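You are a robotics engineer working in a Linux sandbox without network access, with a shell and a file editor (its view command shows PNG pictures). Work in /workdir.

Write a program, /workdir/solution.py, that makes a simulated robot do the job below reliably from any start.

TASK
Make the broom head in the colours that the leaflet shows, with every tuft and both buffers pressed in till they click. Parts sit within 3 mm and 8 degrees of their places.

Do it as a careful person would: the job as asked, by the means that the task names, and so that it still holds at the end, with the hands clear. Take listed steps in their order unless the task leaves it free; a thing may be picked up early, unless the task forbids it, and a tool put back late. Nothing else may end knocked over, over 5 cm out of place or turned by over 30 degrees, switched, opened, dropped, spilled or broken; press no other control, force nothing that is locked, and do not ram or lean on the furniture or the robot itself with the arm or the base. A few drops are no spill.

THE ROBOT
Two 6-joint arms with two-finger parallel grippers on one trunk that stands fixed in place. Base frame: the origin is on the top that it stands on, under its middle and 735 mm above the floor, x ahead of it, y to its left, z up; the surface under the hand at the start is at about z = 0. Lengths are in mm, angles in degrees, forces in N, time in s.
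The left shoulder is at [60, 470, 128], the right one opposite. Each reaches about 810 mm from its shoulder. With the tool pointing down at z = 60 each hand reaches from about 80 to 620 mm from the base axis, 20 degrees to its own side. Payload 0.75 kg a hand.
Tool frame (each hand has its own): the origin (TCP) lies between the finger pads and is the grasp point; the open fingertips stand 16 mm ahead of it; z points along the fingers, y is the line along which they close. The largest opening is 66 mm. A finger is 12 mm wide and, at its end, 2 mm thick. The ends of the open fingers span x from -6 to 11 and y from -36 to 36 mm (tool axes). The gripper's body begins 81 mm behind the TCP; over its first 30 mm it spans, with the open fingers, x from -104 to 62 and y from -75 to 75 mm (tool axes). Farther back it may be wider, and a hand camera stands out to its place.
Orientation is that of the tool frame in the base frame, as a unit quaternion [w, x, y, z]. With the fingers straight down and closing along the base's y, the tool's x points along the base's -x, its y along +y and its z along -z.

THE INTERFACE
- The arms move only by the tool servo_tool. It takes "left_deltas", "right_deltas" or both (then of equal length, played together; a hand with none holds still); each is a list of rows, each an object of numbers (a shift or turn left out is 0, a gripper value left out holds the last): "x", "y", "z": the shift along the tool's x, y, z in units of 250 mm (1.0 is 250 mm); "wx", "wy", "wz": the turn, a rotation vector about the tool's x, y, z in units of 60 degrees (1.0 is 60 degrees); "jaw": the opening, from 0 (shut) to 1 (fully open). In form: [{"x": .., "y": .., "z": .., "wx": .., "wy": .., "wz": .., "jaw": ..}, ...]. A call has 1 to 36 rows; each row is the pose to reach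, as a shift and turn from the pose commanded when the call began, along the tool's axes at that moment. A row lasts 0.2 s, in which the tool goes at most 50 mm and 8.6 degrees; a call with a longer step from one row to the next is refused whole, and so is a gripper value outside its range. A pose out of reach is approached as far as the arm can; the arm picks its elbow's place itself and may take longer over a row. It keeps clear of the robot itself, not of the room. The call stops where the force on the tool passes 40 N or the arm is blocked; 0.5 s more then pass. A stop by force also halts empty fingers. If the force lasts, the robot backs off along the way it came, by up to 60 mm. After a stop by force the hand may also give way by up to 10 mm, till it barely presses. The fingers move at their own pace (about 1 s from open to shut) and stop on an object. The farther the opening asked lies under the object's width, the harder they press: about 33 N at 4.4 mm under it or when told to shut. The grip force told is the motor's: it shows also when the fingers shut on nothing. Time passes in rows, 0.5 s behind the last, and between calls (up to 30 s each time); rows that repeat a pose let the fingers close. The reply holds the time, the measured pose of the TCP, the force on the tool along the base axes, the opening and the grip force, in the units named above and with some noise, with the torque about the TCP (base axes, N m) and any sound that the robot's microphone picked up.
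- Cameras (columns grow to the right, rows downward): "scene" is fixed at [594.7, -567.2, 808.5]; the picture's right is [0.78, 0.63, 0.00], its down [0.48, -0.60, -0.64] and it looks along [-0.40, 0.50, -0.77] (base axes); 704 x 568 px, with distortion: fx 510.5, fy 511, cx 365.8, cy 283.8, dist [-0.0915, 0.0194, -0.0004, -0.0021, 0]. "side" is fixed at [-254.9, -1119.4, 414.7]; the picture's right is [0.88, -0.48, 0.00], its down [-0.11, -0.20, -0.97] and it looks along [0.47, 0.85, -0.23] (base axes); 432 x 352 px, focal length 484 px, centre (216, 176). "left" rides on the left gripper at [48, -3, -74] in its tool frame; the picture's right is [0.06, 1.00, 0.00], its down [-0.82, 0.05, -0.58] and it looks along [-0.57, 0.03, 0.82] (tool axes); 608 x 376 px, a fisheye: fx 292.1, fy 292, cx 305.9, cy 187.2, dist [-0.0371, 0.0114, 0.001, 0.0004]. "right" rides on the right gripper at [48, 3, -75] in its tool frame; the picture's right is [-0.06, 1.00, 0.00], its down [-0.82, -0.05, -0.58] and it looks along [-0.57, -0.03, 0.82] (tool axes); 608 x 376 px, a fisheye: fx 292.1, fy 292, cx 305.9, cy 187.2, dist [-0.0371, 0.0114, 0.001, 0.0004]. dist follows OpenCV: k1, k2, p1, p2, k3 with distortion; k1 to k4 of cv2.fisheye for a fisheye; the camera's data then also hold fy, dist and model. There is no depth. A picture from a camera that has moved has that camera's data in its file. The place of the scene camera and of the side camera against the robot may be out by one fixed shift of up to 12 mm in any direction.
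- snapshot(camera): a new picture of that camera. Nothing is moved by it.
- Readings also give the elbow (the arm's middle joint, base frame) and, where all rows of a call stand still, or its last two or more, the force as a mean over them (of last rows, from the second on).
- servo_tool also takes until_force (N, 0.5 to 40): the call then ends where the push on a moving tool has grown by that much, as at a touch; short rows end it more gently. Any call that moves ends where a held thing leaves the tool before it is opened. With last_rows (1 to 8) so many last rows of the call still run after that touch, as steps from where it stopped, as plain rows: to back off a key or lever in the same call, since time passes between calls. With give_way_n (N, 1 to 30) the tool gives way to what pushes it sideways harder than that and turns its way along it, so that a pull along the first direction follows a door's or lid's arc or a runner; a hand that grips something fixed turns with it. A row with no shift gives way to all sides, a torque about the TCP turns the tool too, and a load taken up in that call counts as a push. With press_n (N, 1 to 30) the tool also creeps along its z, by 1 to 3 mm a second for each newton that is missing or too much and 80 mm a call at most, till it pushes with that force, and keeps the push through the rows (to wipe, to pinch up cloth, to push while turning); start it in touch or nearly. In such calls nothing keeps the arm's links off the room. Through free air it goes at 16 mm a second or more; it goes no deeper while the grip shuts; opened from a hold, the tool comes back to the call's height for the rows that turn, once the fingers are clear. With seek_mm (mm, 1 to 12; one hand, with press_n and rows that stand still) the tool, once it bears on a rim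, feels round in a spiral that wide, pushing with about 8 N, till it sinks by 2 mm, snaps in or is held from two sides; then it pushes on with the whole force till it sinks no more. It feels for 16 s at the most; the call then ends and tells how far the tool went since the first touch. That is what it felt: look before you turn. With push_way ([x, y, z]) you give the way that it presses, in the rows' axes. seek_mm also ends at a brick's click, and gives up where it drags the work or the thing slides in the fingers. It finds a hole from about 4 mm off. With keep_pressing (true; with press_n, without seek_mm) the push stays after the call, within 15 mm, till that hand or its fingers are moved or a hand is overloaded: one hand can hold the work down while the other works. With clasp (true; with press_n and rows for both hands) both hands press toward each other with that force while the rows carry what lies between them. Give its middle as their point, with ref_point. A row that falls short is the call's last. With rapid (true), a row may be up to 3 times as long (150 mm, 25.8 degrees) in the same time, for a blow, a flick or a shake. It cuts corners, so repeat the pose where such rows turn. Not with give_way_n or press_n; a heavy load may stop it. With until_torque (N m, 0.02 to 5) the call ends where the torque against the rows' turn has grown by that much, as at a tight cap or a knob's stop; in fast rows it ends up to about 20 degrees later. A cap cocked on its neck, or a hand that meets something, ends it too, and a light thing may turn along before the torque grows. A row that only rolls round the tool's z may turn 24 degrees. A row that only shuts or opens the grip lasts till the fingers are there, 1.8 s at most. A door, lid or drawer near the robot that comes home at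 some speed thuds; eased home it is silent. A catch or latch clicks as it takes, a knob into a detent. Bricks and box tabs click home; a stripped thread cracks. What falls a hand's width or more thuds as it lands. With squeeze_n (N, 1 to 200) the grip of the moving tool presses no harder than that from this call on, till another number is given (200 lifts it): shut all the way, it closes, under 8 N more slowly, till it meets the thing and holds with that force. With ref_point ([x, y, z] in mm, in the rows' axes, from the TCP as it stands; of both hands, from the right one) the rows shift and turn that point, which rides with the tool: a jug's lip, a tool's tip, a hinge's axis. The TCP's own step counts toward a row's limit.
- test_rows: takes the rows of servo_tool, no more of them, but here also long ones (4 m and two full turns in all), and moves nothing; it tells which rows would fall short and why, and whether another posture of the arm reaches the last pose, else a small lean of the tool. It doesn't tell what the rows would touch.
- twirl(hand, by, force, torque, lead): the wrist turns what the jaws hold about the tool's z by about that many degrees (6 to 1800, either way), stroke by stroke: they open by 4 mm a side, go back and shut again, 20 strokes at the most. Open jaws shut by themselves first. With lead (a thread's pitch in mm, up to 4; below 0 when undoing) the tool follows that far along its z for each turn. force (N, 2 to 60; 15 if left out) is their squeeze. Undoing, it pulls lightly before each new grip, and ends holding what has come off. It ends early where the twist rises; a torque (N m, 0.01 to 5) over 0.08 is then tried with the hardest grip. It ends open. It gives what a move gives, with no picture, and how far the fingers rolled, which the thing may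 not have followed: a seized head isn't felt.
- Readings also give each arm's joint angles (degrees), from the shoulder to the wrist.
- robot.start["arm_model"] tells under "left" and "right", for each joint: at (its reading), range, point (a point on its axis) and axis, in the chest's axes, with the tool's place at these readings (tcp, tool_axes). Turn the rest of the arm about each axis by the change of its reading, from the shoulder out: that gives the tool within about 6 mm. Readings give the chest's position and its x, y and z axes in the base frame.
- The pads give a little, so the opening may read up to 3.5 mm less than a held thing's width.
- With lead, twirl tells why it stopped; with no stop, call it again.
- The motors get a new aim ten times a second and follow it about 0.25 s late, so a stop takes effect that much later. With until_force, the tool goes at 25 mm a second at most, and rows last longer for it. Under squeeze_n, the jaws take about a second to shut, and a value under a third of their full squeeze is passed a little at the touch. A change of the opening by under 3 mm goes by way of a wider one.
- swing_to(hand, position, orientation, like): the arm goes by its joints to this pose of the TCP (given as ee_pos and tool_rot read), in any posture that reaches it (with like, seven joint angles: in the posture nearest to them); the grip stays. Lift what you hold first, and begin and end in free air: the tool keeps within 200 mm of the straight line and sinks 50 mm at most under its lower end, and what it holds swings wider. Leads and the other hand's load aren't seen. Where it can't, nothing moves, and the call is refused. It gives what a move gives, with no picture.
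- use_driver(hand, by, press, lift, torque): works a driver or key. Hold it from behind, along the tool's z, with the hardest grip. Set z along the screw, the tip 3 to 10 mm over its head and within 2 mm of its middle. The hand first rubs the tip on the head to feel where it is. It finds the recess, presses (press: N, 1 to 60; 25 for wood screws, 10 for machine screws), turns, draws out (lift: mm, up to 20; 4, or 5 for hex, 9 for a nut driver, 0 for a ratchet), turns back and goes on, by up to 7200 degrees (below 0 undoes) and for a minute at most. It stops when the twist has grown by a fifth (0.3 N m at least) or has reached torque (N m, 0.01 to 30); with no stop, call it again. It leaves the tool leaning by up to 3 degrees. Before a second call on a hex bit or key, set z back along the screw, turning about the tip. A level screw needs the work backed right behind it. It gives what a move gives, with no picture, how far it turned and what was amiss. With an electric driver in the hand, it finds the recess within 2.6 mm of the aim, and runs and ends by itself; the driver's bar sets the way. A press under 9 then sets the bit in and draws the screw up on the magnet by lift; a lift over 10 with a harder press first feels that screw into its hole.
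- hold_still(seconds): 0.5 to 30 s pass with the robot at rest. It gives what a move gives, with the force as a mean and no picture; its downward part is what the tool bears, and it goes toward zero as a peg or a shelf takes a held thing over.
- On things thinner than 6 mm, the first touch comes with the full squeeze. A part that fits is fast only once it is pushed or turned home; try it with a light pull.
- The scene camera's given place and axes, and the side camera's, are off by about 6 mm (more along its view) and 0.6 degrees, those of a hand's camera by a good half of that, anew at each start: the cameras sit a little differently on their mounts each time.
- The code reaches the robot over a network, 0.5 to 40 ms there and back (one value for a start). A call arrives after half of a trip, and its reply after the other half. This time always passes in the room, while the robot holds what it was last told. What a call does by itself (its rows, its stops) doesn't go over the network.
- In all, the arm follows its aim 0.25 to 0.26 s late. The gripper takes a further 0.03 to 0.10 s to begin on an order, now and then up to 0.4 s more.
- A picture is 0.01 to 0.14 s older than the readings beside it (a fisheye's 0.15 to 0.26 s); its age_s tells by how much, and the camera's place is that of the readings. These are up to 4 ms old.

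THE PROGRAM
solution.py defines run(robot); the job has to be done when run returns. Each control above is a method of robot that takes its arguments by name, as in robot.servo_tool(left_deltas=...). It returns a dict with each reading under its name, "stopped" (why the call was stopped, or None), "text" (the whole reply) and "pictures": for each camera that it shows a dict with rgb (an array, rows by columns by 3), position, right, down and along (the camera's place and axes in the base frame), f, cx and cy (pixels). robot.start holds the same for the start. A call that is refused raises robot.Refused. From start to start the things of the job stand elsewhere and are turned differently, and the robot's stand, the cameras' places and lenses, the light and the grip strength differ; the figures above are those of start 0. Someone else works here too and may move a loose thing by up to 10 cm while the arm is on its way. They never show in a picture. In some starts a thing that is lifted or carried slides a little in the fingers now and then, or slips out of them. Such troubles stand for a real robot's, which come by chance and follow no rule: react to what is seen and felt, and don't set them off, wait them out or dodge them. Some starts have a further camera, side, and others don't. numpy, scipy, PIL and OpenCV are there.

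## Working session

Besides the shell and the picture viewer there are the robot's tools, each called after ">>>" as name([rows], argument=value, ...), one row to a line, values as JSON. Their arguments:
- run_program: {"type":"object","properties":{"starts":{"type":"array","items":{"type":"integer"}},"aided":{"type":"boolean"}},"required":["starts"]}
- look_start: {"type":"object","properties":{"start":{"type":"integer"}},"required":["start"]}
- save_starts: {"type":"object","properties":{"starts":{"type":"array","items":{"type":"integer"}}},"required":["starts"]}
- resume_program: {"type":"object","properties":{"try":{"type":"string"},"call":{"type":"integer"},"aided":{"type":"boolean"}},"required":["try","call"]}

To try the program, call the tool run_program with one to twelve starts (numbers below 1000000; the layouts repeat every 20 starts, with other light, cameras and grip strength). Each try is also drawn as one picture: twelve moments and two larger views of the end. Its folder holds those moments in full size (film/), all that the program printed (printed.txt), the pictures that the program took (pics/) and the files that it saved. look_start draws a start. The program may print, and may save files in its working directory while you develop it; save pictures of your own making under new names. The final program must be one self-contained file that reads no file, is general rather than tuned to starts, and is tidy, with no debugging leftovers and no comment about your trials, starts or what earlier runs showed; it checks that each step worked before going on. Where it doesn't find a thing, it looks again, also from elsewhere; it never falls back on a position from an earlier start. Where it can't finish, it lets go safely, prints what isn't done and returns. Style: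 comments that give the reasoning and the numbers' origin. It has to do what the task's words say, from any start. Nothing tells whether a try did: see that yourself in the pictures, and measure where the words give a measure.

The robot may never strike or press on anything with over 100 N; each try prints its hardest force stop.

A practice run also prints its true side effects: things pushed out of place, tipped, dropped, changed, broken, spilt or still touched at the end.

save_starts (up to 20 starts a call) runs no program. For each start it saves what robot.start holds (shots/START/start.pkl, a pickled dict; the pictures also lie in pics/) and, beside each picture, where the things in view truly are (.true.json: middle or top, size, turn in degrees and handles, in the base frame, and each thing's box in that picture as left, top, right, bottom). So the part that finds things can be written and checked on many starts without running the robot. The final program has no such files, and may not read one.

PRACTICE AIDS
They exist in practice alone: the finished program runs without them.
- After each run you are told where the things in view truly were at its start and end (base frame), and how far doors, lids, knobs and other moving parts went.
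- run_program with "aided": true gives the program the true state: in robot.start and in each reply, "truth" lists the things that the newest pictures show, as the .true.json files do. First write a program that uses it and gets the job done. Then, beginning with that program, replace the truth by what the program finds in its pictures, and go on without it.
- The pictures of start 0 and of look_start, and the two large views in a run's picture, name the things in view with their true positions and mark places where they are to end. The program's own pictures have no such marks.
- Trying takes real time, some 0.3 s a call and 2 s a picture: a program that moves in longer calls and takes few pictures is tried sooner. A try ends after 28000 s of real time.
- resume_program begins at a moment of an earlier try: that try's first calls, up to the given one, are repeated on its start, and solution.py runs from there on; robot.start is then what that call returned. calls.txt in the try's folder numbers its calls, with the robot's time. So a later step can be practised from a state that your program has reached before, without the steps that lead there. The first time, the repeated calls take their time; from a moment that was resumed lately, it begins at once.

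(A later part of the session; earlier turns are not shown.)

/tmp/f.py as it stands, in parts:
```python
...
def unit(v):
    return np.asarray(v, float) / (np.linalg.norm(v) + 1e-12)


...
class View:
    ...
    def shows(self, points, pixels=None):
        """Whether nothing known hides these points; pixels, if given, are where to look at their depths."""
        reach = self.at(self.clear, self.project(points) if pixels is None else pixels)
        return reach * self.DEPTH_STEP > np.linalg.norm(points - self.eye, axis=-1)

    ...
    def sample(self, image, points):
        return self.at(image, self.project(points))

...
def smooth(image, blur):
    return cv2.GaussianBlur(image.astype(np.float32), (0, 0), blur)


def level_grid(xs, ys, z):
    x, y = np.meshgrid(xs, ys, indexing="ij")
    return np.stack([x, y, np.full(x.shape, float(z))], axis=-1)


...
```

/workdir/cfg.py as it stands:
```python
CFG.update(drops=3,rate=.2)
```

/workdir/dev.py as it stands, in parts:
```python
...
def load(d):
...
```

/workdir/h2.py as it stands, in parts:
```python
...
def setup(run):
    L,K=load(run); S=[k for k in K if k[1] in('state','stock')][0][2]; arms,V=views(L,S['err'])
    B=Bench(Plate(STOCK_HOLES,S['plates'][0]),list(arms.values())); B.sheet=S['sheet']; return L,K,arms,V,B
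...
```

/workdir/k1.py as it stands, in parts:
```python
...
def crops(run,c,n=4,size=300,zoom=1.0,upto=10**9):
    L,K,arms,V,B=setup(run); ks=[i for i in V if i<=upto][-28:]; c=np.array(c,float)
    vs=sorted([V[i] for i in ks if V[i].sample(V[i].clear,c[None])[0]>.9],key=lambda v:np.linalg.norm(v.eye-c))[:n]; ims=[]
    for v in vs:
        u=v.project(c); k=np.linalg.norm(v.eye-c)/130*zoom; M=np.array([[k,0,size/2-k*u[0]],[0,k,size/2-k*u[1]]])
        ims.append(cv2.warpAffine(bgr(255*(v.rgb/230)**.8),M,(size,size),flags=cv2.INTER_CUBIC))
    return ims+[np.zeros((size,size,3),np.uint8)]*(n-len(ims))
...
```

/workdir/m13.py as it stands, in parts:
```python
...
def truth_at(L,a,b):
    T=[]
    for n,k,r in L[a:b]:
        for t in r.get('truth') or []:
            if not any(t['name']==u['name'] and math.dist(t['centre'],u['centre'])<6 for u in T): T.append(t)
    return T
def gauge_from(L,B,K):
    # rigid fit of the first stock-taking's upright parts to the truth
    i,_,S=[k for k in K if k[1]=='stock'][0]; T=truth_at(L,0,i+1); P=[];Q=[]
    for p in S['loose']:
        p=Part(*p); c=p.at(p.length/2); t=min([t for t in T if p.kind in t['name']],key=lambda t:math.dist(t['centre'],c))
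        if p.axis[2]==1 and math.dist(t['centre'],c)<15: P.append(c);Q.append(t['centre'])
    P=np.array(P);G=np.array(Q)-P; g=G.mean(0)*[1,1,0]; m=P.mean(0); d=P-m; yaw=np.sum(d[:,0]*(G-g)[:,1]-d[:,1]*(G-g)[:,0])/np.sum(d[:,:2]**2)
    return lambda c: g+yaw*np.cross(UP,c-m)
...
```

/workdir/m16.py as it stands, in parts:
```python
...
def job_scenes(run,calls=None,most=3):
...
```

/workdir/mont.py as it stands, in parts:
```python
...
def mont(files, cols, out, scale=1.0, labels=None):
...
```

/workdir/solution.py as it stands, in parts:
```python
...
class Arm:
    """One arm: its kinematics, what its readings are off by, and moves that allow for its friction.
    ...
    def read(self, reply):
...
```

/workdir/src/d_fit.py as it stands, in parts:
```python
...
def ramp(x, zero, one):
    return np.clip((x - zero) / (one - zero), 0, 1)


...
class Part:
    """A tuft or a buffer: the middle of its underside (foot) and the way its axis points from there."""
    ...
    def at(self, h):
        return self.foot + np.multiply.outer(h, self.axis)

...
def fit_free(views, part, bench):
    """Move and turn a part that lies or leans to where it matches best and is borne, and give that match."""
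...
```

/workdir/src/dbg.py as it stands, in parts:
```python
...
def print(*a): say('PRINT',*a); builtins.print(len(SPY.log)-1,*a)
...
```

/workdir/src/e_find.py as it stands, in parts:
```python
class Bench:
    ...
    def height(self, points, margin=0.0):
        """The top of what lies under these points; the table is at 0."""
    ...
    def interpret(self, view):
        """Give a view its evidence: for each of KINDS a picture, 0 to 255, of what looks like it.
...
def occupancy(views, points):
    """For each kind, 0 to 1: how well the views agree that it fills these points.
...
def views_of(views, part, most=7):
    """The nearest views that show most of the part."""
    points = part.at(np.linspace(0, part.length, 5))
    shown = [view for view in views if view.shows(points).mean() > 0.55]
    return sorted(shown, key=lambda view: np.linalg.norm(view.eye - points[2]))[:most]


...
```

```bash
cd /workdir; cut -c1-230 runs/030_start74/say.txt | awk '$1>=850 && $1<=938' | grep -v "drift"; echo; cut -c1-230 runs/030_start68/say.txt | awk '$1>=915 && $1<=956'; python - <<'E'
import pickle,numpy as np
L,K=pickle.load(open('/workdir/runs/030_start68/log.pkl','rb'))
for i,t,k in K:
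    if t=='lower' and i in(954,968): print(k['T'].round(1).tolist(),[L[j][2]['right_contact_force'] for j in range(k['n0'],i+1)])
E
```

```text
870 1259s   lower 0.51 n 24 start [-1.8, 0.1, 55.9] cross [0.8, 0.4, 45.5] end [0.47, 0.17, 0.51] F [0.1, 1.0, 0.5]
871 1260s     push 2.0 at [0.0, -0.68, 0.27] F [-0.4, -1.0, -1.4]
873 1263s PICK right golden[216.7, -151.1, 21.7][-0.0, -1.0, 0.08] L -90 q [61.0, -74.0, 112.0, -4.0, 54.0, -26.0]
879 1276s   look 1.11 golden[217.5, -149.9, 18.8][0.02, -1.0, 0.07] truth-[2.9, 0.8, 0.3] tilt 86 [0.4, 0.4, 1.1, 1.1, 1.1, 0.7]
885 1286s   lower -0.4 n 4 start [0.6, 1.4, 9.0] cross [-0.75, 0.35, -0.4] end [-0.75, 0.35, -0.4] F [0.3, 0.9, -0.1]
887 1290s   gap 21.4 golden[-57.7, -0.0, 6.1][1.0, -0.0, 0.01]
890 1295s   held 1.11 golden[-60.4, -0.0, 6.6][1.0, 0.0, 0.0] gap 21.4 q [61.0, -85.0, 93.0, 3.0, 83.0, 61.0] truth-[3.4, 1.2, 0.2] tilt 85
893 1298s   held 1.12 golden[-60.3, -0.4, 6.3][1.0, 0.01, 0.0] gap 21.4 q [61.0, -84.0, 102.0, 3.0, 73.0, 61.0] truth-[3.2, 1.0, 0.2] tilt 86
893 1298s  PUT golden[256.6, -191.0, 21.7][-1.0, 0.0, 0.08] lay0
900 1306s   lower 0.04 n 6 start [0.9, -0.3, 15.0] cross [-0.1, 0.6, 5.5] end [-0.12, 0.68, 0.04] F [0.9, 1.0, 0.1]
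901 1307s     push 2.0 at [-0.22, 0.03, -0.05] F [-0.3, -1.4, -0.9]
903 1310s PICK right golden[256.6, -191.0, 21.7][-1.0, 0.0, 0.08] L 42 q [92.0, -71.0, 124.0, -57.0, 54.0, -46.0]
910 1327s   look 1.18 golden[254.5, -190.0, 18.5][-1.0, -0.02, 0.09] truth-[3.3, -0.1, -0.2] tilt 86 [0.2, 0.2, 0.3, 1.2, 1.2, 1.2, 1.2]
916 1336s   lower 0.55 n 4 start [-1.0, -0.0, 10.1] cross [-0.12, 0.54, 0.55] end [-0.12, 0.54, 0.55] F [0.0, 1.2, 1.2]
918 1340s   gap 21.1 golden[45.3, -0.0, 53.4][-0.67, 0.0, -0.74]
918 1340s  PUT golden[351.8, -76.1, 12.0] rack
921 1348s   held 1.04 golden[44.8, -2.3, 52.3][-0.67, 0.02, -0.74] gap 21.1 q [39.0, -65.0, 78.0, 41.0, 63.0, -79.0] truth-[3.4, 1.3, -1.0] tilt 3
924 1351s   held 1.03 golden[45.1, -2.9, 52.0][-0.68, 0.02, -0.73] gap 21.1 q [39.0, -62.0, 84.0, 45.0, 58.0, -86.0] truth-[2.4, 0.7, -1.0] tilt 2
938 1365s   lower 0.94 n 13 start [-0.2, -1.1, 26.6] cross [-0.9, 0.0, 13.3] end [1.4, 1.1, 0.9] F [1.0, -0.6, 6.0]

917 1307s    reply servo_tool {'heard': 'snap'}
917 1307s   lower -0.99 n 5 start [-2.0, -3.1, 26.5] cross [0.9, -5.2, 12.5] end [0.2, 1.2, -1.0] F [0.8, 6.6, -0.5]
918 1308s     push 2.0 at [0.6, 2.1, -1.3] F [1.9, 11.0, 2.4]
920 1311s PICK right golden[436.8, -120.9, 12.0] L 29 q [51.0, -55.0, 79.0, -27.0, 52.0, 70.0]
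923 1318s   look 1.03 golden[437.4, -121.0, 12.0] truth-[-1.5, 2.0, 0.0] tilt 0 [1.0]
927 1324s   lower -0.42 n 2 start [-0.9, -2.7, 11.5] cross [-1.0, -0.6, -0.4] end [-1.0, -0.6, -0.4] F [0.4, -0.2, 0.1]
928 1325s   gap 20.7 golden[35.3, -0.0, 61.4][-0.48, 0.0, -0.87]
928 1325s  PUT golden[230.7, 142.8, 22.0] seat
931 1333s   held 1.07 golden[34.1, 0.9, 62.4][-0.47, -0.0, -0.88] gap 20.7 q [71.0, -36.0, 25.0, 11.0, 74.0, -16.0] truth-[0.3, 2.3, 0.2] tilt 1
934 1336s   held 0.98 golden[33.6, 0.6, 63.1][-0.46, 0.0, -0.89] gap 20.7 q [71.0, -36.0, 34.0, 11.0, 66.0, -17.0] truth-[-0.3, 1.6, 1.4] tilt 2
934 1336s   drift [0.0, 0.0, 0.0]
940 1342s   lower 11.52 n 5 start [-0.3, -3.5, 30.1] cross [-0.2, -5.6, 16.6] end [0.1, 4.8, 11.5] F [-1.1, 4.0, 11.4]
941 1343s     push 0.0 at [0.1, 5.0, 11.9] F [1.8, 5.3, 3.7]
945 1347s   held 1.08 golden[40.1, 0.9, 58.7][-0.55, -0.0, -0.84] gap 20.7 q [71.0, -35.0, 23.0, 10.0, 77.0, -15.0] truth-[0.3, 2.5, 1.0] tilt 10
948 1350s   held 0.88 golden[39.6, 1.3, 58.7][-0.54, -0.01, -0.84] gap 20.7 q [71.0, -40.0, 45.0, 14.0, 55.0, -19.0] truth-[-0.1, 2.3, 0.3] tilt 4
948 1350s   drift [-0.24, -0.19, 0.0]
954 1356s   lower 12.2 n 5 start [0.9, -2.9, 28.5] cross [-0.8, -4.7, 14.8] end [-0.6, 3.1, 12.2] F [-0.2, 2.3, 10.2]
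955 1357s     push 0.0 at [-0.9, 2.9, 12.4] F [0.2, 5.4, 1.9]
[[0.9, -2.9, 28.5], [-0.8, -4.7, 14.8], [-0.8, 0.5, 12.7], [-0.6, 3.0, 12.2], [-0.5, 3.0, 12.2], [-0.6, 3.1, 12.2]] [[0.5, -0.5, 1.1], [1.3, 1.0, 0.8], [0.5, 2.6, 6.1], [-0.4, 2.3, 7.0], [0.4, 3.3, 9.2], [-0.2, 2.3, 10.2]]
[[-2.2, -3.1, 27.5], [-1.0, -5.1, 14.8], [-0.1, 0.6, 12.2], [0.2, 2.7, 11.9], [0.2, 2.4, 11.9], [0.4, 3.1, 11.8]] [[-0.5, 0.3, 1.5], [0.1, -0.5, 0.7], [-1.6, 1.6, 5.4], [0.1, 2.9, 7.5], [0.2, 2.3, 6.5], [-0.1, 2.4, 9.1]]
```

```bash
cd /workdir; cat > t7.py <<'E'
import pickle,numpy as np,glob,sys
exec(open('solution.py').read().split('import pickle, time')[0])
def arm(L,n):
    class R: start=L[0][2]
    return Arm(R,n)
L,K=pickle.load(open('runs/030_start74/log.pkl','rb')); a=arm(L,'right')
for i in range(879,891):
    n,k,r=L[i]
    if 'right_ee_pos' in r:
        a.read(r); print(i,n,len(k.get('right_deltas',[])),r['right_ee_pos'],r['right_contact_force'],r['right_finger_gap'],a.read_pose[1][:,2].round(2),a.read_pose[1][:,0].round(2),r.get('heard'))
L,K=pickle.load(open('runs/030_start68/log.pkl','rb')); a=arm(L,'right')
for i in range(948,955):
    n,k,r=L[i]; 
    if 'right_ee_pos' in r: a.read(r); print(i,n,len(k.get('right_deltas',[])),a.q.round(2))
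for run in '024','026','029','030':
    J=[];N=0
    for path in sorted(glob.glob(f'runs/{run}_*/log.pkl')):
        L,K=pickle.load(open(path,'rb'))
        for i,t,k in K:
            if t=='lower' and len(k['T'])>1:
                N+=1; d=-np.diff(k['T'][:,2])
                if d.max()>7:
                    a=arm(L,k['arm']); j=k['n0']+d.argmax(); a.read(L[j][2]); q0=a.q; a.read(L[j+1][2])
                    J.append((path[14:16],i,int(d.argmax()),d.max().round(1),round(k['free']),q0[1].round(),(a.q-q0).round(1).tolist()))
    print(run,N,len(J)); 
    for j in J[:14]: print('  ',*j)
E
python t7.py
```

```text
880 servo_tool 5 [224.9, -202.3, 139.8] [1.0, 3.1, 0.3] 37.1 [ 0.03 -0.07 -1.  ] [ 0.01 -1.    0.07] None
881 servo_tool 11 [221.6, -201.9, 38.8] [0.7, 0.8, 1.6] 37.1 [ 0.01 -0.09 -1.  ] [ 0.02 -1.    0.09] None
882 servo_tool 2 [222.5, -201.3, 36.5] [1.0, 0.2, 1.6] 37.1 [ 0.01 -0.08 -1.  ] [ 0.   -1.    0.08] None
883 servo_tool 2 [220.9, -202.2, 34.5] [-0.5, -0.2, 1.8] 37.1 [ 0.01 -0.08 -1.  ] [ 0.   -1.    0.08] None
884 servo_tool 2 [221.4, -204.0, 32.3] [0.5, -0.2, 0.7] 37.1 [ 0.02 -0.08 -1.  ] [ 0.   -1.    0.08] None
885 servo_tool 2 [220.1, -203.0, 29.5] [0.3, 0.9, -0.1] 37.1 [ 0.02 -0.07 -1.  ] [ 0.   -1.    0.07] None
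886 servo_tool 3 [220.2, -203.2, 29.4] [-0.4, 1.2, 1.2] 21.4 [ 0.02 -0.07 -1.  ] [ 0.   -1.    0.07] None
887 servo_tool 9 [221.0, -202.8, 101.3] [0.4, -0.1, -2.3] 21.4 [ 0.03 -0.06 -1.  ] [ 0.01 -1.    0.06] None
888 servo_tool 21 [205.0, -184.5, 188.5] [0.4, -1.8, -1.1] 21.4 [-0.06  0.   -1.  ] [-1.    0.01  0.06] None
889 hold_still 0 [205.0, -184.4, 188.6] [-0.1, -0.9, -1.0] 21.4 [-0.06  0.   -1.  ] [-1.    0.01  0.06] None
949 servo_tool 4 [ 70.72 -39.42  45.66  13.9   53.94 -20.86]
950 servo_tool 2 [ 70.74 -39.11  47.63  14.39  52.1  -21.1 ]
951 servo_tool 2 [ 70.79 -39.35  49.05  15.01  49.32 -20.79]
952 servo_tool 2 [ 70.93 -39.55  49.79  15.    47.92 -20.97]
953 servo_tool 2 [ 70.99 -39.59  49.88  14.78  47.79 -20.83]
954 servo_tool 2 [ 71.09 -39.69  50.08  14.57  47.56 -20.93]
024 257 5
   20 408 0 7.2 0 -48.0 [-0.1, 0.3, 0.9, -0.3, -1.3, 0.3]
   25 281 0 7.4 0 -54.0 [0.0, 0.4, 0.9, 0.6, -1.4, 0.0]
   25 430 0 7.8 0 -43.0 [-0.0, 0.2, 1.2, 0.8, -1.2, 0.5]
   37 566 0 7.8 15 -52.0 [-0.2, 0.3, 1.1, -0.3, -1.7, 0.5]
   37 668 0 8.4 0 -44.0 [-0.0, 0.3, 1.0, 0.3, -0.9, -0.1]
026 468 17
   51 385 1 8.2 0 -68.0 [-0.1, 0.8, 0.2, -2.4, -0.9, -0.1]
   52 254 0 7.4 0 -47.0 [0.0, 0.3, 0.9, 0.3, -1.3, 1.4]
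   52 596 0 8.3 0 -37.0 [-0.0, 0.4, 0.8, 0.5, -1.1, 0.5]
   54 215 0 10.9 15 -49.0 [0.0, 0.4, 1.4, 0.1, -1.8, 0.3]
   54 640 0 8.8 0 -33.0 [-0.0, 0.5, 0.8, 1.0, -0.7, 0.3]
   55 288 0 7.2 15 -58.0 [-0.0, 0.3, 0.9, -0.1, -1.4, 0.7]
   55 457 0 7.0 46 -44.0 [-0.1, 0.4, 1.2, -0.6, -3.0, 0.7]
   55 579 0 11.3 15 -39.0 [0.1, 0.3, 1.6, -0.2, -2.0, 0.1]
   57 280 0 7.9 0 -45.0 [0.0, 0.5, 0.7, 0.2, -1.0, 0.2]
   58 707 0 7.3 0 -67.0 [-0.0, 0.2, 1.4, 0.8, -2.2, -0.0]
   58 768 0 9.9 0 -59.0 [-0.0, 0.5, 1.3, 1.3, -2.1, 0.5]
   58 804 0 7.4 0 -52.0 [0.0, 0.2, 1.2, -0.1, -1.6, 0.0]
   59 178 0 7.4 15 -71.0 [-0.1, 0.5, 0.8, 0.4, -1.4, 0.3]
   59 206 0 7.3 15 -58.0 [-0.0, 0.3, 1.0, -0.1, -1.2, 0.9]
029 497 12
   64 414 0 8.9 0 -27.0 [-0.0, 0.6, 0.7, 0.0, -0.9, 0.6]
   65 277 0 9.6 15 -39.0 [0.0, 0.5, 0.9, -0.2, -1.1, 0.2]
   66 849 0 8.8 0 -40.0 [-0.1, 0.6, 0.6, 0.2, -0.9, 0.1]
   68 984 0 8.7 0 -37.0 [-0.1, 0.4, 0.9, 0.1, -0.8, 0.4]
   70 156 0 9.2 15 -52.0 [-0.0, 0.6, 0.8, 0.4, -1.1, 0.9]
   70 706 0 7.4 15 -61.0 [-0.0, 0.3, 1.0, -0.5, -1.4, 0.8]
   71 194 0 7.0 0 -36.0 [0.0, 0.2, 1.1, 0.3, -1.1, 0.7]
   72 676 0 8.5 0 -39.0 [0.0, 0.4, 0.8, -0.2, -1.0, 0.8]
   73 477 0 7.6 15 -59.0 [-0.1, 0.5, 0.6, -0.5, -0.5, 0.3]
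   74 907 0 7.5 15 -58.0 [0.0, 0.5, 0.8, -0.4, -1.7, 0.6]
   74 1150 0 9.8 6 -37.0 [-0.0, 0.2, 1.6, -0.2, -2.1, 0.6]
   74 1165 0 7.9 0 -33.0 [-0.1, 0.6, 0.5, 0.5, -0.6, -0.2]
030 581 19
   51 210 0 7.2 15 -41.0 [-0.0, 0.2, 1.0, 0.2, -0.8, -0.3]
   51 646 0 7.6 0 -48.0 [0.0, 0.5, 0.6, 0.6, -1.3, 0.7]
   53 500 0 7.5 0 -43.0 [0.1, 0.4, 0.7, -0.2, -0.9, 1.0]
   56 968 0 7.1 0 -47.0 [0.0, 0.1, 1.2, 0.3, -1.6, 1.2]
   60 1212 0 8.7 0 -32.0 [-0.0, 0.4, 0.9, 0.2, -1.1, 0.2]
   63 443 0 7.2 0 -55.0 [-0.0, 0.3, 1.1, 0.1, -1.5, 0.9]
   63 730 0 7.5 0 -44.0 [-0.0, 0.3, 0.9, 0.1, -1.2, 0.9]
   64 488 0 10.8 15 -42.0 [0.0, 0.5, 1.2, -0.3, -1.3, 0.9]
   68 868 0 8.3 15 -59.0 [-0.0, 0.2, 1.3, 0.0, -1.8, 0.0]
   68 893 0 7.7 15 -61.0 [0.2, 0.0, 1.5, 0.2, -1.9, 0.9]
   68 917 0 13.9 15 -33.0 [-0.0, -0.1, 2.8, -0.6, -2.4, -0.1]
   68 940 0 13.5 15 -35.0 [-0.0, 0.0, 2.4, 0.0, -2.0, 0.1]
   68 954 0 13.7 15 -39.0 [0.0, 0.3, 2.0, 0.5, -1.8, -0.2]
   68 968 0 12.7 15 -41.0 [-0.0, 0.2, 2.1, -0.1, -2.3, 0.7]
```

```bash
cd /workdir; cat m16.py; cat dev.py; cat k1.py; cat runn.sh
```

```text
from m13 import *
# search eval on the take_stock moments of job runs; arg run[:call,call]
def job_scenes(run,calls=None,most=3):
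    L,K,arms,V,B=setup(run); ga=gauge_from(L,B,K); ks=[k for k in K if k[1]=='stock'][1:]; n=0; seen=set()
    for i,t,S in ks:
        if calls and i not in calls: continue
        key=len(S['placed'])
        if not calls and key in seen: continue
        seen.add(key)
        ids=[j for j in V if j<=i][-14:]
        for arm,col in zip(arms.values(),S['board']): arm.board_colour=col
        views=[B.interpret(V[j]) for j in ids]; seats=[Part(*p) for p in S['seats']]; placed=[seats[j] for j in S['placed']]
        T=[dict(t,c=np.array(t['centre'])-ga(np.array(t['centre']))) for t in truth_at(L,ids[0],i+1) if 'tuft' in t['name'] or 'buffer' in t['name']]
        before=[k for j,t,k in K if t in('state',) and j<ids[0]][-1]
        allT=truth_at(L,0,i+1)
        known=placed+[p for p in (Part(*p) for p in S['loose']) if any(math.dist(p.foot,q[1])<4 for q in before['loose']) and p.upright]
        T=[t for t in T if not any(math.dist(p.middle,t['c'])<8 for p in known)]
        wanted={k:sum(s.kind==k for s in seats)-sum(p.kind==k for p in known) for k in KINDS}
        yield f'{run}:{i}',views,B,known,wanted,T
if __name__=='__main__':
    for a in sys.argv[1:]:
        run,_,c=a.partition(':')
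        for sc in job_scenes(run,[int(x) for x in c.split(',')] if c else None): report(*sc)
import glob,pickle,cv2,numpy as np,json
np.set_printoptions(suppress=True,linewidth=170,precision=2)
for f in sorted(glob.glob('/workdir/src/[a-z]_*.py')): exec(compile(open(f).read(),f,'exec'))
from mont import mont
def load(d):
    o=pickle.load(open(f'/workdir/runs/{d}/log.pkl','rb'))
    if isinstance(o,list): return [('snapshot' if r['tag']=='snap' else r['tag'],{},r) for r in o],[]
    import os
    files=iter(sorted((f for f in os.listdir(f'/workdir/runs/{d}/pics') if f.endswith('png') and not f.startswith('000')),key=lambda f:int(f.split('_')[0])))
    for n,k,r in o[0][1:]:
        for c,p in r.get('pictures',{}).items():
            if 'rgb' not in p:
                f=next(files); assert c in f; p['rgb']=cv2.imread(f'/workdir/runs/{d}/pics/{f}')[...,::-1].copy()
    return o
def views(L,err=None):
    class R: start=L[0][2]
    arms={h:Arm(R,h) for h in('left','right')}; V={}
    if err is not None: arms['left'].error,arms['right'].error=[np.r_[e,np.zeros(17-len(e))] for e in err]
    for i,(n,k,r) in enumerate(L):
        if 'left_ee_pos' in r:
            for a in arms.values(): a.read(r)
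        for h in arms:
            if h in r.get('pictures',{}) and i>0: V[i]=View(arms[h],r['pictures'][h])
    return arms,V
def bgr(a): return np.clip(a,0,255).astype(np.uint8)[...,::-1].copy()
def truth(s):
    T={}
    for c in ('scene','left','right','side'):
        for t in json.load(open(f'/workdir/shots/{s%20}/pics/000_{c}.true.json'))['things']: T[(t['name'],tuple(t['centre']))]=t
    return list(T.values())
def scene(s):
    L,K=load(s); C=pickle.load(open(f'/tmp/cal_{s}.pkl','rb')); arms,V=views(L,C['err'])
    T={}
    for n,k,r in L:
        for t in r.get('truth',[]): T[(t['name'],tuple(t['centre']))]=t
    return arms,list(V.values()),Plate(STOCK_HOLES,C['plates'][0]),[Plate(RACK_HOLES,p) for p in C['plates'][1:]],list(T.values())
from h2 import *
# best views of a place in the last survey of a run
def crops(run,c,n=4,size=300,zoom=1.0,upto=10**9):
    L,K,arms,V,B=setup(run); ks=[i for i in V if i<=upto][-28:]; c=np.array(c,float)
    vs=sorted([V[i] for i in ks if V[i].sample(V[i].clear,c[None])[0]>.9],key=lambda v:np.linalg.norm(v.eye-c))[:n]; ims=[]
    for v in vs:
        u=v.project(c); k=np.linalg.norm(v.eye-c)/130*zoom; M=np.array([[k,0,size/2-k*u[0]],[0,k,size/2-k*u[1]]])
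        ims.append(cv2.warpAffine(bgr(255*(v.rgb/230)**.8),M,(size,size),flags=cv2.INTER_CUBIC))
    return ims+[np.zeros((size,size,3),np.uint8)]*(n-len(ims))
if __name__=='__main__':
    ims=[]
    for run,c in (('018_start1',(260,-53,105)),('018_start2',(220,-53,66)),('018_start4',(173,-337,22)),('018_start7',(357,111,22)),('018_start8',(270,-77,22)),('018_start17',(214,-28,46))):
        ims+=crops(run,c,2)
    mont(ims,4,'v/a.png')
(python3 m16.py 018_start1:449,601,688 018_start2 018_start4 018_start17:765,808 > /tmp/o1.txt 2>&1 & python3 m16.py 018_start{7,8,11} 018_start15:252 018_start6:708 > /tmp/o2.txt 2>&1; wait); cat /tmp/o1.txt /tmp/o2.txt | cut -c1-160 | sed 's/ 14 views//; s/018_start//'
```

```bash
cd /workdir; cat m13.py; python - <<'E'
from k1 import *
ims=crops('030_start74',(314,-214,29),4,upto=1106)+crops('030_start74',(314,-214,29),4,upto=1256)+crops('030_start60',(325,-271,65),4,upto=776)
mont(ims,4,'v/a.png')
E
```

```text
from h2 import *
import time,dev
def truth_at(L,a,b):
    T=[]
    for n,k,r in L[a:b]:
        for t in r.get('truth') or []:
            if not any(t['name']==u['name'] and math.dist(t['centre'],u['centre'])<6 for u in T): T.append(t)
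    return T
def gauge_from(L,B,K):
    # rigid fit of the first stock-taking's upright parts to the truth
    i,_,S=[k for k in K if k[1]=='stock'][0]; T=truth_at(L,0,i+1); P=[];Q=[]
    for p in S['loose']:
        p=Part(*p); c=p.at(p.length/2); t=min([t for t in T if p.kind in t['name']],key=lambda t:math.dist(t['centre'],c))
        if p.axis[2]==1 and math.dist(t['centre'],c)<15: P.append(c);Q.append(t['centre'])
    P=np.array(P);G=np.array(Q)-P; g=G.mean(0)*[1,1,0]; m=P.mean(0); d=P-m; yaw=np.sum(d[:,0]*(G-g)[:,1]-d[:,1]*(G-g)[:,0])/np.sum(d[:,:2]**2)
    return lambda c: g+yaw*np.cross(UP,c-m)
def scenes(run):
    L,K,arms,V,B=setup(run); ga=gauge_from(L,B,K); S0=[k for k in K if k[1]=='stock'][0][2]
    def make(tag,a,b,S):
        for arm,col in zip(arms.values(),S['board']): arm.board_colour=col
        views=[B.interpret(V[i]) for i in V if a<i<=b]; seats=[Part(*p) for p in S['seats']]; placed=[seats[i] for i in S['placed']]
        T=[dict(t,c=np.array(t['centre'])-ga(np.array(t['centre']))) for t in truth_at(L,a+1,b+1) if 'tuft' in t['name'] or 'buffer' in t['name']]
        T=[t for t in T if not any(math.dist(p.at(p.length/2),t['c'])<6 for p in placed)]
        wanted={k:sum(s.kind==k and s not in placed for s in seats) for k in KINDS}
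        return f'{run}:{tag}',views,B,placed,wanted,T
    i0=[k for k in K if k[1]=='stock'][0][0]
    yield make('init',10,i0,S0)
    D=[k for k in K if k[1]=='dropped']
    if D:
        R=[k[0] for k in K if k[1]=='round']
        yield make('r0',D[0][0],R[1],D[0][2]); yield make('r1',R[1],R[3],D[0][2])
    else:
        last=0
        for n,(i,t,k) in enumerate(K):
            if t=='stock' and i>i0:
                a=max(j for j,t,_ in K[:n] if t in('look','held','lower')); yield make(f'{i}',a-2,i,k)
def report(name,views,B,placed,wanted,T,verbose=True):
    t0=time.time(); S=Search(views,B,placed); C=[]
    for f in ('upright','tilted'):
        def spy(kind,*a,g=getattr(S,f)):
            for q,p in g(kind,*a): C.append((q,S.fill(p),p)); yield q,p
        setattr(S,f,spy)
    P=S.parts(wanted,.5); used=set(); lines=[]; bad=0
    def near(p):
        c=p.at(p.length/2); d=[math.dist(c,t['c']) if p.kind in t['name'] else 999 for t in T]+[998]; k=int(np.argmin(d)); return k,d[k]
    tilt=lambda p:round(math.degrees(math.acos(np.clip(p.axis[2],-1,1))))
    def ok(p):
        k,d=near(p); return d<9 and (abs(tilt(p)-T[k]['tilt'])<14 if p.is_tuft else min(abs(tilt(p)-T[k]['tilt']),abs(180-tilt(p)-T[k]['tilt']))<25)
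    for p in P:
        k,d=near(p); q,f=next(((q,f) for q,f,x in C if x is p),(0,0))
        if not ok(p): bad+=1; lines.append(f'  FALSE {p.kind} q{q:.2f} f{f:.2f} mid{p.at(p.length/2).round()} tilt{tilt(p)} d{d:.0f}'+(f" ttilt{T[k]['tilt']}" if d<30 else ''))
        else:
            used.add(k)
            if (T[k]['tilt']>5 or q<.72) and verbose: lines.append(f"  ok {p.kind} q{q:.2f} f{f:.2f} d{d:.1f} tilt {tilt(p)}/{T[k]['tilt']} z{T[k]['c'][2]:.0f}")
    for k,t in enumerate(T):
        if k not in used:
            bad+=1; c=[(round(float(q),2),round(float(f),2),round(near(p)[1]),tilt(p)) for q,f,p in C if near(p)[0]==k and near(p)[1]<30]
            lines.append(f"  MISSED {t['name'][:6]} {t['c'].round()} tilt{t['tilt']} cands(q,f,d,tilt) {c}")
    fq=sorted([(round(float(q),2),p.kind[:4]) for q,f,p in C if near(p)[1]>20 and f>.2],reverse=True)[:3]
    print(name,len(views),'views',f'{time.time()-t0:.0f}s','true',len(T),'of',sum(wanted.values()),'bad',bad,'phantoms',fq); 
    for l in lines: print(l)
    sys.stdout.flush()
if __name__=='__main__':
    for run in sys.argv[1:]:
        run,_,tag=run.partition(':')
        for sc in scenes(run):
            if sc[0].split(':')[1].startswith(tag): report(*sc)
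```

View /workdir/v/a.png

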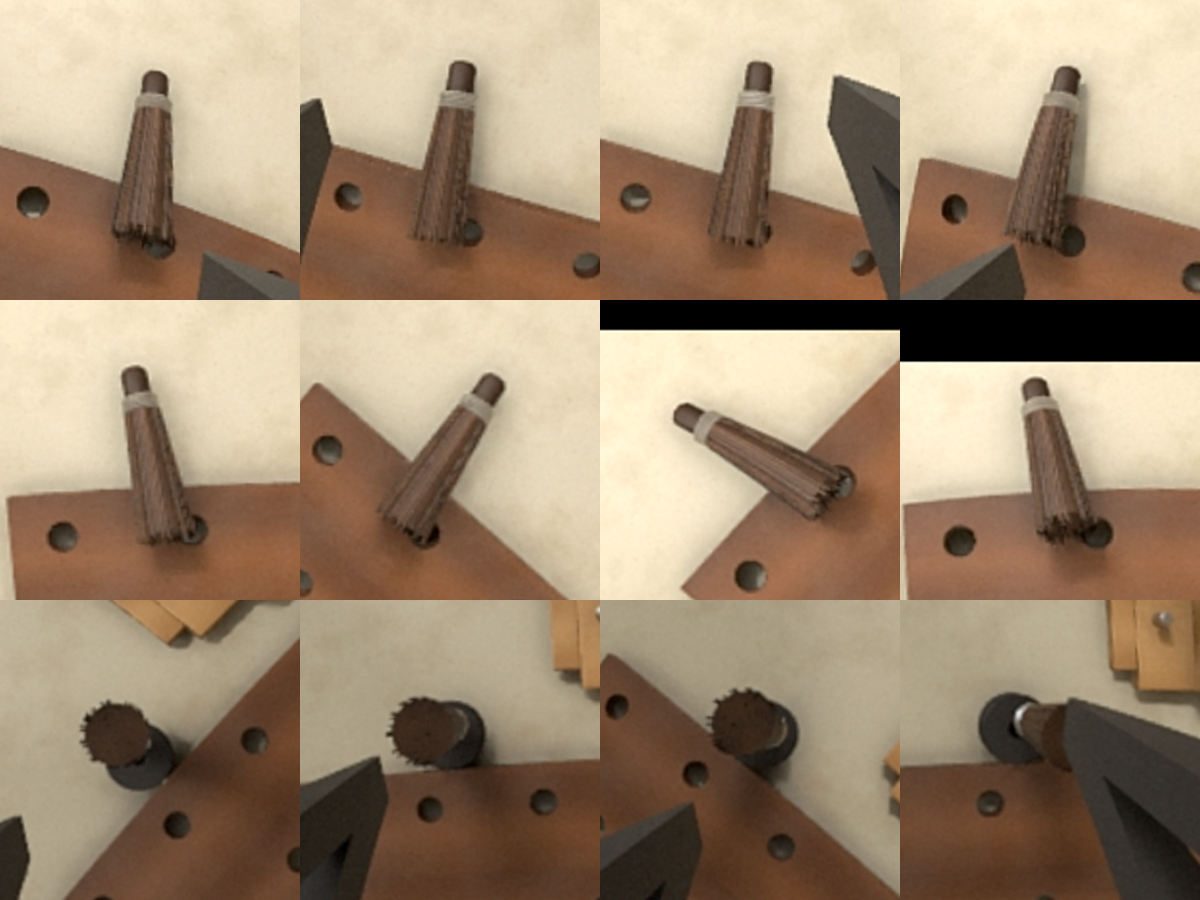

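```bash
cd /workdir; python m16.py 030_start74:1063,1213 2>&1 | cut -c1-220; cat > t9.py <<'E'
from m16 import *
name,views,B,known,wanted,T=next(job_scenes('030_start74',[1063]))
t=[t for t in T if 'dark' in t['name'] and t['tilt']>50][0]; print(t['c'])
p=Part('dark',t['c']-40*unit([.95,.03,.31]),unit([.95,.03,.31])); vs=views_of(views,p); print(fit_free(vs,p,B),p.foot,p.axis)
pts=p.at(np.linspace(20,75,6)); print(occupancy(views,pts))
ims=[]
for v in vs[:4]:
    r,g,b=np.log(smooth(v.rgb/v.board_colour,1)+.02).transpose(2,0,1)
    print(v.board_colour,[v.sample(x.astype(np.float32),pts).round(2) for x in((r+g+b)/3,r-g,g-b)])
    ims+=[bgr(v.rgb),bgr(np.dstack([v.evidence[2],v.evidence[1],v.evidence[3]]))]
mont(ims[:4],2,'v/a.png')
E
python t9.py
```

```text
030_start74:1063 14 views 5s true 1 of 1 bad 1 phantoms [(0.25, 'dark'), (0.24, 'dark'), (0.23, 'dark')]
  MISSED dark b [ 314. -214.   29.] tilt72 cands(q,f,d,tilt) []
030_start74:1213 14 views 9s true 1 of 1 bad 1 phantoms [(0.4, 'dark'), (0.4, 'dark'), (0.38, 'dark')]
  MISSED dark b [ 314. -214.   29.] tilt72 cands(q,f,d,tilt) []
[ 314.32 -214.07   29.  ]
0.7410323001067575 [ 276.54 -218.74   17.14] [0.95 0.11 0.28]
[[0.   0.   0.   0.   0.   0.  ]
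 [0.   0.   0.   0.   0.   0.  ]
 [0.02 0.1  0.15 0.12 0.14 0.46]
 [0.   0.   0.   0.   0.   0.  ]]
[198. 182. 148.] [array([-0.89, -0.9 , -0.92, -0.9 , -0.92, -1.59], dtype=float32), array([0.22, 0.21, 0.19, 0.2 , 0.18, 0.3 ], dtype=float32), array([0.05, 0.02, 0.01, 0.02, 0.01, 0.21], dtype=float32)]
[202.5 185.  152. ] [array([-0.81, -1.13, -1.16, -1.14, -1.19, -1.23], dtype=float32), array([0.09, 0.26, 0.26, 0.25, 0.27, 0.26], dtype=float32), array([0.02, 0.14, 0.14, 0.12, 0.14, 0.13], dtype=float32)]
[214.  196.  160.5] [array([-0.61, -0.95, -0.95, -0.98, -1.03, -1.03], dtype=float32), array([0.08, 0.21, 0.2 , 0.2 , 0.22, 0.22], dtype=float32), array([-0.02,  0.05,  0.05,  0.06,  0.05,  0.06], dtype=float32)]
[208. 191. 156.] [array([-1.09, -1.16, -1.17, -1.18, -1.2 , -1.23], dtype=float32), array([0.2 , 0.24, 0.23, 0.23, 0.22, 0.22], dtype=float32), array([0.05, 0.07, 0.06, 0.06, 0.06, 0.06], dtype=float32)]
```

View /workdir/v/a.png

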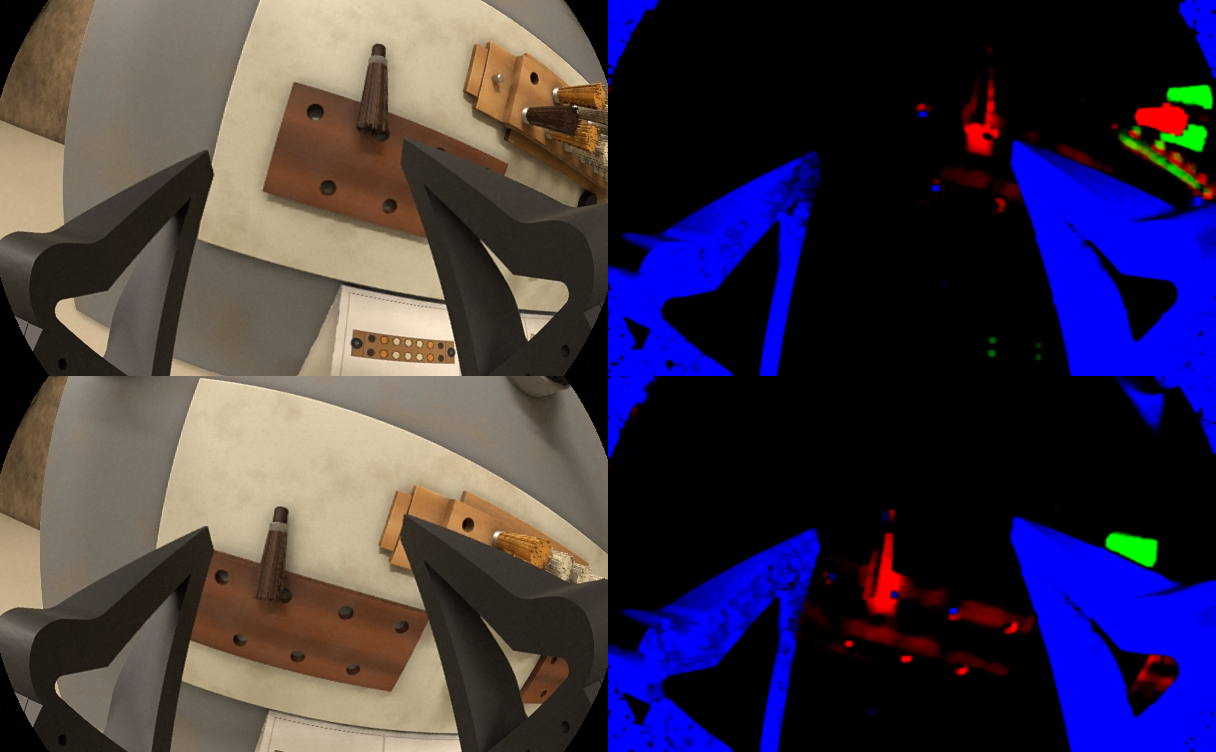

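```bash
cd /workdir; nproc; cat h2.py | head -30; cat > u1.py <<'E'
from m16 import *
import os
# lying/standing dark tufts: evidence on them, old vs new, and amount of false evidence on the bench
def dark_maps(v):
    r,g,b=np.log(smooth(v.rgb/v.board_colour,1)+.02).transpose(2,0,1); light,red,yellow=(r+g+b)/3,r-g,g-b
    rest=ramp(red,.12,.2)*ramp(red,.6,.5)*ramp(yellow,.62,.5)
    M=[ramp(light,-1,-1.3)*rest,ramp(light+red+yellow,-.4,-.7)*rest,ramp(light+red+yellow,-.45,-.7)*rest,ramp(light+1.5*(red+yellow),-.15,-.45)*rest,ramp(light+red+yellow,-.4,-.7)*ramp(red,.1,.17)*ramp(red,.6,.5)*ramp(yellow,.62,.5)]
    return [smooth(cv2.morphologyEx(x.astype(np.float32),cv2.MORPH_OPEN,np.ones((5,5))),.8) for x in M]
for run in sys.argv[1:]:
    L,K,arms,V,B=setup(run); ga=gauge_from(L,B,K); i0=[k for k in K if k[1]=='stock'][0][0]
    scenes=[(0,i0)]+[(i-44,i) for i,t,k in K if t=='stock' and i>i0]; seen=[]
    for a,b in scenes:
        T=[dict(t,c=np.array(t['centre'])-ga(np.array(t['centre']))) for t in truth_at(L,a+1,b+1)]
        D=[t for t in T if 'dark' in t['name'] and (t['tilt']>40 or not a) and not any(math.dist(t['c'],s)<8 for s in seen)]
        if not D: continue
        views=[B.interpret(V[i]) for i in V if a<i<=b]; maps=[dark_maps(v) for v in views]; up=[]
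        for t in D:
            seen.append(t['c']); vs=[(v,m) for v,m in zip(views,maps) if v.shows(t['c'][None])[0] and math.dist(v.eye,t['c'])<330]
            if not vs: continue
            e=np.mean([[v.sample(x,t['c'][None])[0] for x in m] for v,m in vs],axis=0)
            if t['tilt']>40: print(run,'lying',t['c'].round(),len(vs),e.round(2))
            else: up.append(e)
        if not a:
            pts=B.stock.at(level_grid(np.arange(-75,245,5),np.arange(-390,391,5),0)).reshape(-1,3); pts[:,2]=B.height(pts); F=[]
            for v,m in zip(views,maps):
                P=pts[v.shows(pts)&(np.linalg.norm(pts-v.eye,axis=1)<330)]
                for t in T:
                    if 'dark' in t['name']:
                        d=(P-v.eye)/np.linalg.norm(P-v.eye,axis=1,keepdims=True); P=P[np.linalg.norm(np.cross(d,t['c']-v.eye),axis=1)>50]
                if len(P): F.append([v.sample(x,P).sum() for x in m])
            print(run,'standing',np.min(up,axis=0).round(2),'false',np.mean(F,axis=0).round(1))
E
(python u1.py 030_start{56,60,68,74,53,62} 029_start{63,66,68,70} > /tmp/o1.txt 2>&1 & python u1.py 026_start{52,54,55,56,58,59,61} 029_start{72,73,74} > /tmp/o2.txt 2>&1; wait); cat /tmp/o1.txt /tmp/o2.txt
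```

```text
2
from dev import *
import sys
def draw(v,p,im,k=1,col=(0,255,0)):
    a=unit(np.cross(p.axis,[1,0,.1])); b=np.cross(p.axis,a)
    for h,r in (((0,PEG_R),(PEG_LENGTH,FERRULE_R),(FERRULE_TO,FERRULE_R),(HEAD_TO,HEAD_R)) if p.is_tuft else ((0,BUFFER_R),(16,BUFFER_R),(16,BORE_R))):
        for u in v.project(p.at(h)+ring(20)@np.array([a,b,p.axis])*r): cv2.circle(im,tuple(((u+.5)*k-.5).round().astype(int).tolist()),1,col,-1)
def dots(v,P,im,k,col):
    for u in v.project(P): cv2.circle(im,tuple(((u+.5)*k-.5).round().astype(int).tolist()),1,col,-1)
def setup(run):
    L,K=load(run); S=[k for k in K if k[1] in('state','stock')][0][2]; arms,V=views(L,S['err'])
    B=Bench(Plate(STOCK_HOLES,S['plates'][0]),list(arms.values())); B.sheet=S['sheet']; return L,K,arms,V,B
if __name__=='__main__':
  ims=[]
  for run in sys.argv[1:]:
    L,K,arms,V,B=setup(run)
    for i,t,k in K:
        if t in('held',) and k['part'][0]=='buffer' and i<600:
            v=V[i]; im=cv2.resize(bgr(255*(v.rgb/220)**.55),None,fx=2,fy=2,interpolation=cv2.INTER_CUBIC); draw(v,Part(*k['part']),im,2)
            for pin in PINS: dots(v,B.stock.at([*pin,33-36])+ring(12)*3.6,im,2,(0,0,255))
            ims.append(im[230:630,420:820])
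  mont(ims[:8],4,'v/a.png')
030_start56 lying [ 313. -431.   10.] 3 [0.61 0.9  0.9  0.9  0.98]
030_start56 standing [0.98 0.98 0.98 0.98 0.99] false [33.  25.3 17.2 24.1 28.1]
030_start60 standing [0.96 0.96 0.96 0.94 0.96] false [33.9 26.9 17.4 24.3 29.1]
030_start60 lying [ 319. -213.   22.] 9 [0.79 1.   1.   1.   1.  ]
030_start68 standing [0.89 0.92 0.92 0.92 0.99] false [32.8 23.5 17.  23.6 26.4]
030_start68 lying [ 179. -194.   22.] 6 [0.95 1.   1.   1.   1.  ]
030_start74 standing [0.89 0.89 0.89 0.89 0.93] false [22.5 21.7 14.5 21.6 24.5]
030_start74 lying [ 314. -214.   29.] 8 [0.23 0.89 0.88 0.98 0.95]
030_start53 standing [0.9  0.93 0.92 0.9  0.93] false [27.2 26.9 19.7 27.4 30.1]
030_start53 lying [ 304. -101.   34.] 6 [0.97 1.   1.   1.   1.  ]
030_start53 lying [ 260. -193.   29.] 8 [0.68 1.   0.99 1.   1.  ]
030_start53 lying [ 194. -239.   22.] 9 [0.87 1.   1.   1.   1.  ]
030_start62 standing [0.94 1.   1.   1.   1.  ] false [34.8 26.5 18.3 22.5 29. ]
029_start63 standing [0.98 1.   1.   0.99 1.  ] false [24.7 26.  18.  25.  28.6]
029_start63 lying [282. 230.  38.] 10 [1.   1.   1.   0.97 1.  ]
029_start63 lying [350. 150.  22.] 8 [1. 1. 1. 1. 1.]
029_start63 lying [285. 297.  22.] 9 [0.94 1.   1.   1.   1.  ]
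029_start66 standing [0.93 0.95 0.95 0.95 0.95] false [29.2 27.1 20.7 26.7 30.5]
029_start68 standing [0.94 0.97 0.97 0.96 0.99] false [32.5 23.3 16.7 23.6 26.3]
029_start68 lying [344. 399.  34.] 5 [0.91 1.   1.   1.   1.  ]
029_start70 standing [0.97 0.98 0.98 0.94 0.98] false [28.4 32.9 21.4 34.4 35.2]
026_start52 standing [0.93 0.96 0.96 0.93 0.99] false [35.2 42.3 31.  45.2 45.8]
026_start54 standing [0.95 0.96 0.96 0.88 0.96] false [34.4 21.2 14.1 17.7 23.5]
026_start55 standing [0.87 0.87 0.87 0.87 0.97] false [28.7 24.9 16.8 24.1 27.6]
026_start56 lying [ 313. -431.   10.] 3 [0.65 0.92 0.92 0.92 0.99]
026_start56 standing [0.98 0.98 0.98 0.98 0.99] false [33.7 26.  17.9 25.1 29. ]
026_start58 standing [0.9  0.9  0.9  0.87 0.9 ] false [26.4 27.4 18.2 27.8 29.6]
026_start59 standing [0.96 0.97 0.97 0.97 1.  ] false [40.8 26.8 19.5 20.8 29. ]
026_start61 standing [0.89 0.95 0.95 0.94 0.95] false [25.8 23.9 15.  22.9 26.1]
029_start72 standing [0.78 0.79 0.79 0.79 0.82] false [36.5 33.6 24.6 29.3 36.5]
029_start72 lying [437.  39.  22.] 1 [1. 1. 1. 1. 1.]
029_start73 standing [0.91 0.89 0.88 0.82 0.89] false [23.4 19.8 13.6 19.2 22.7]
029_start74 standing [0.89 0.89 0.89 0.89 0.95] false [22.2 21.3 14.2 21.5 24.2]
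```

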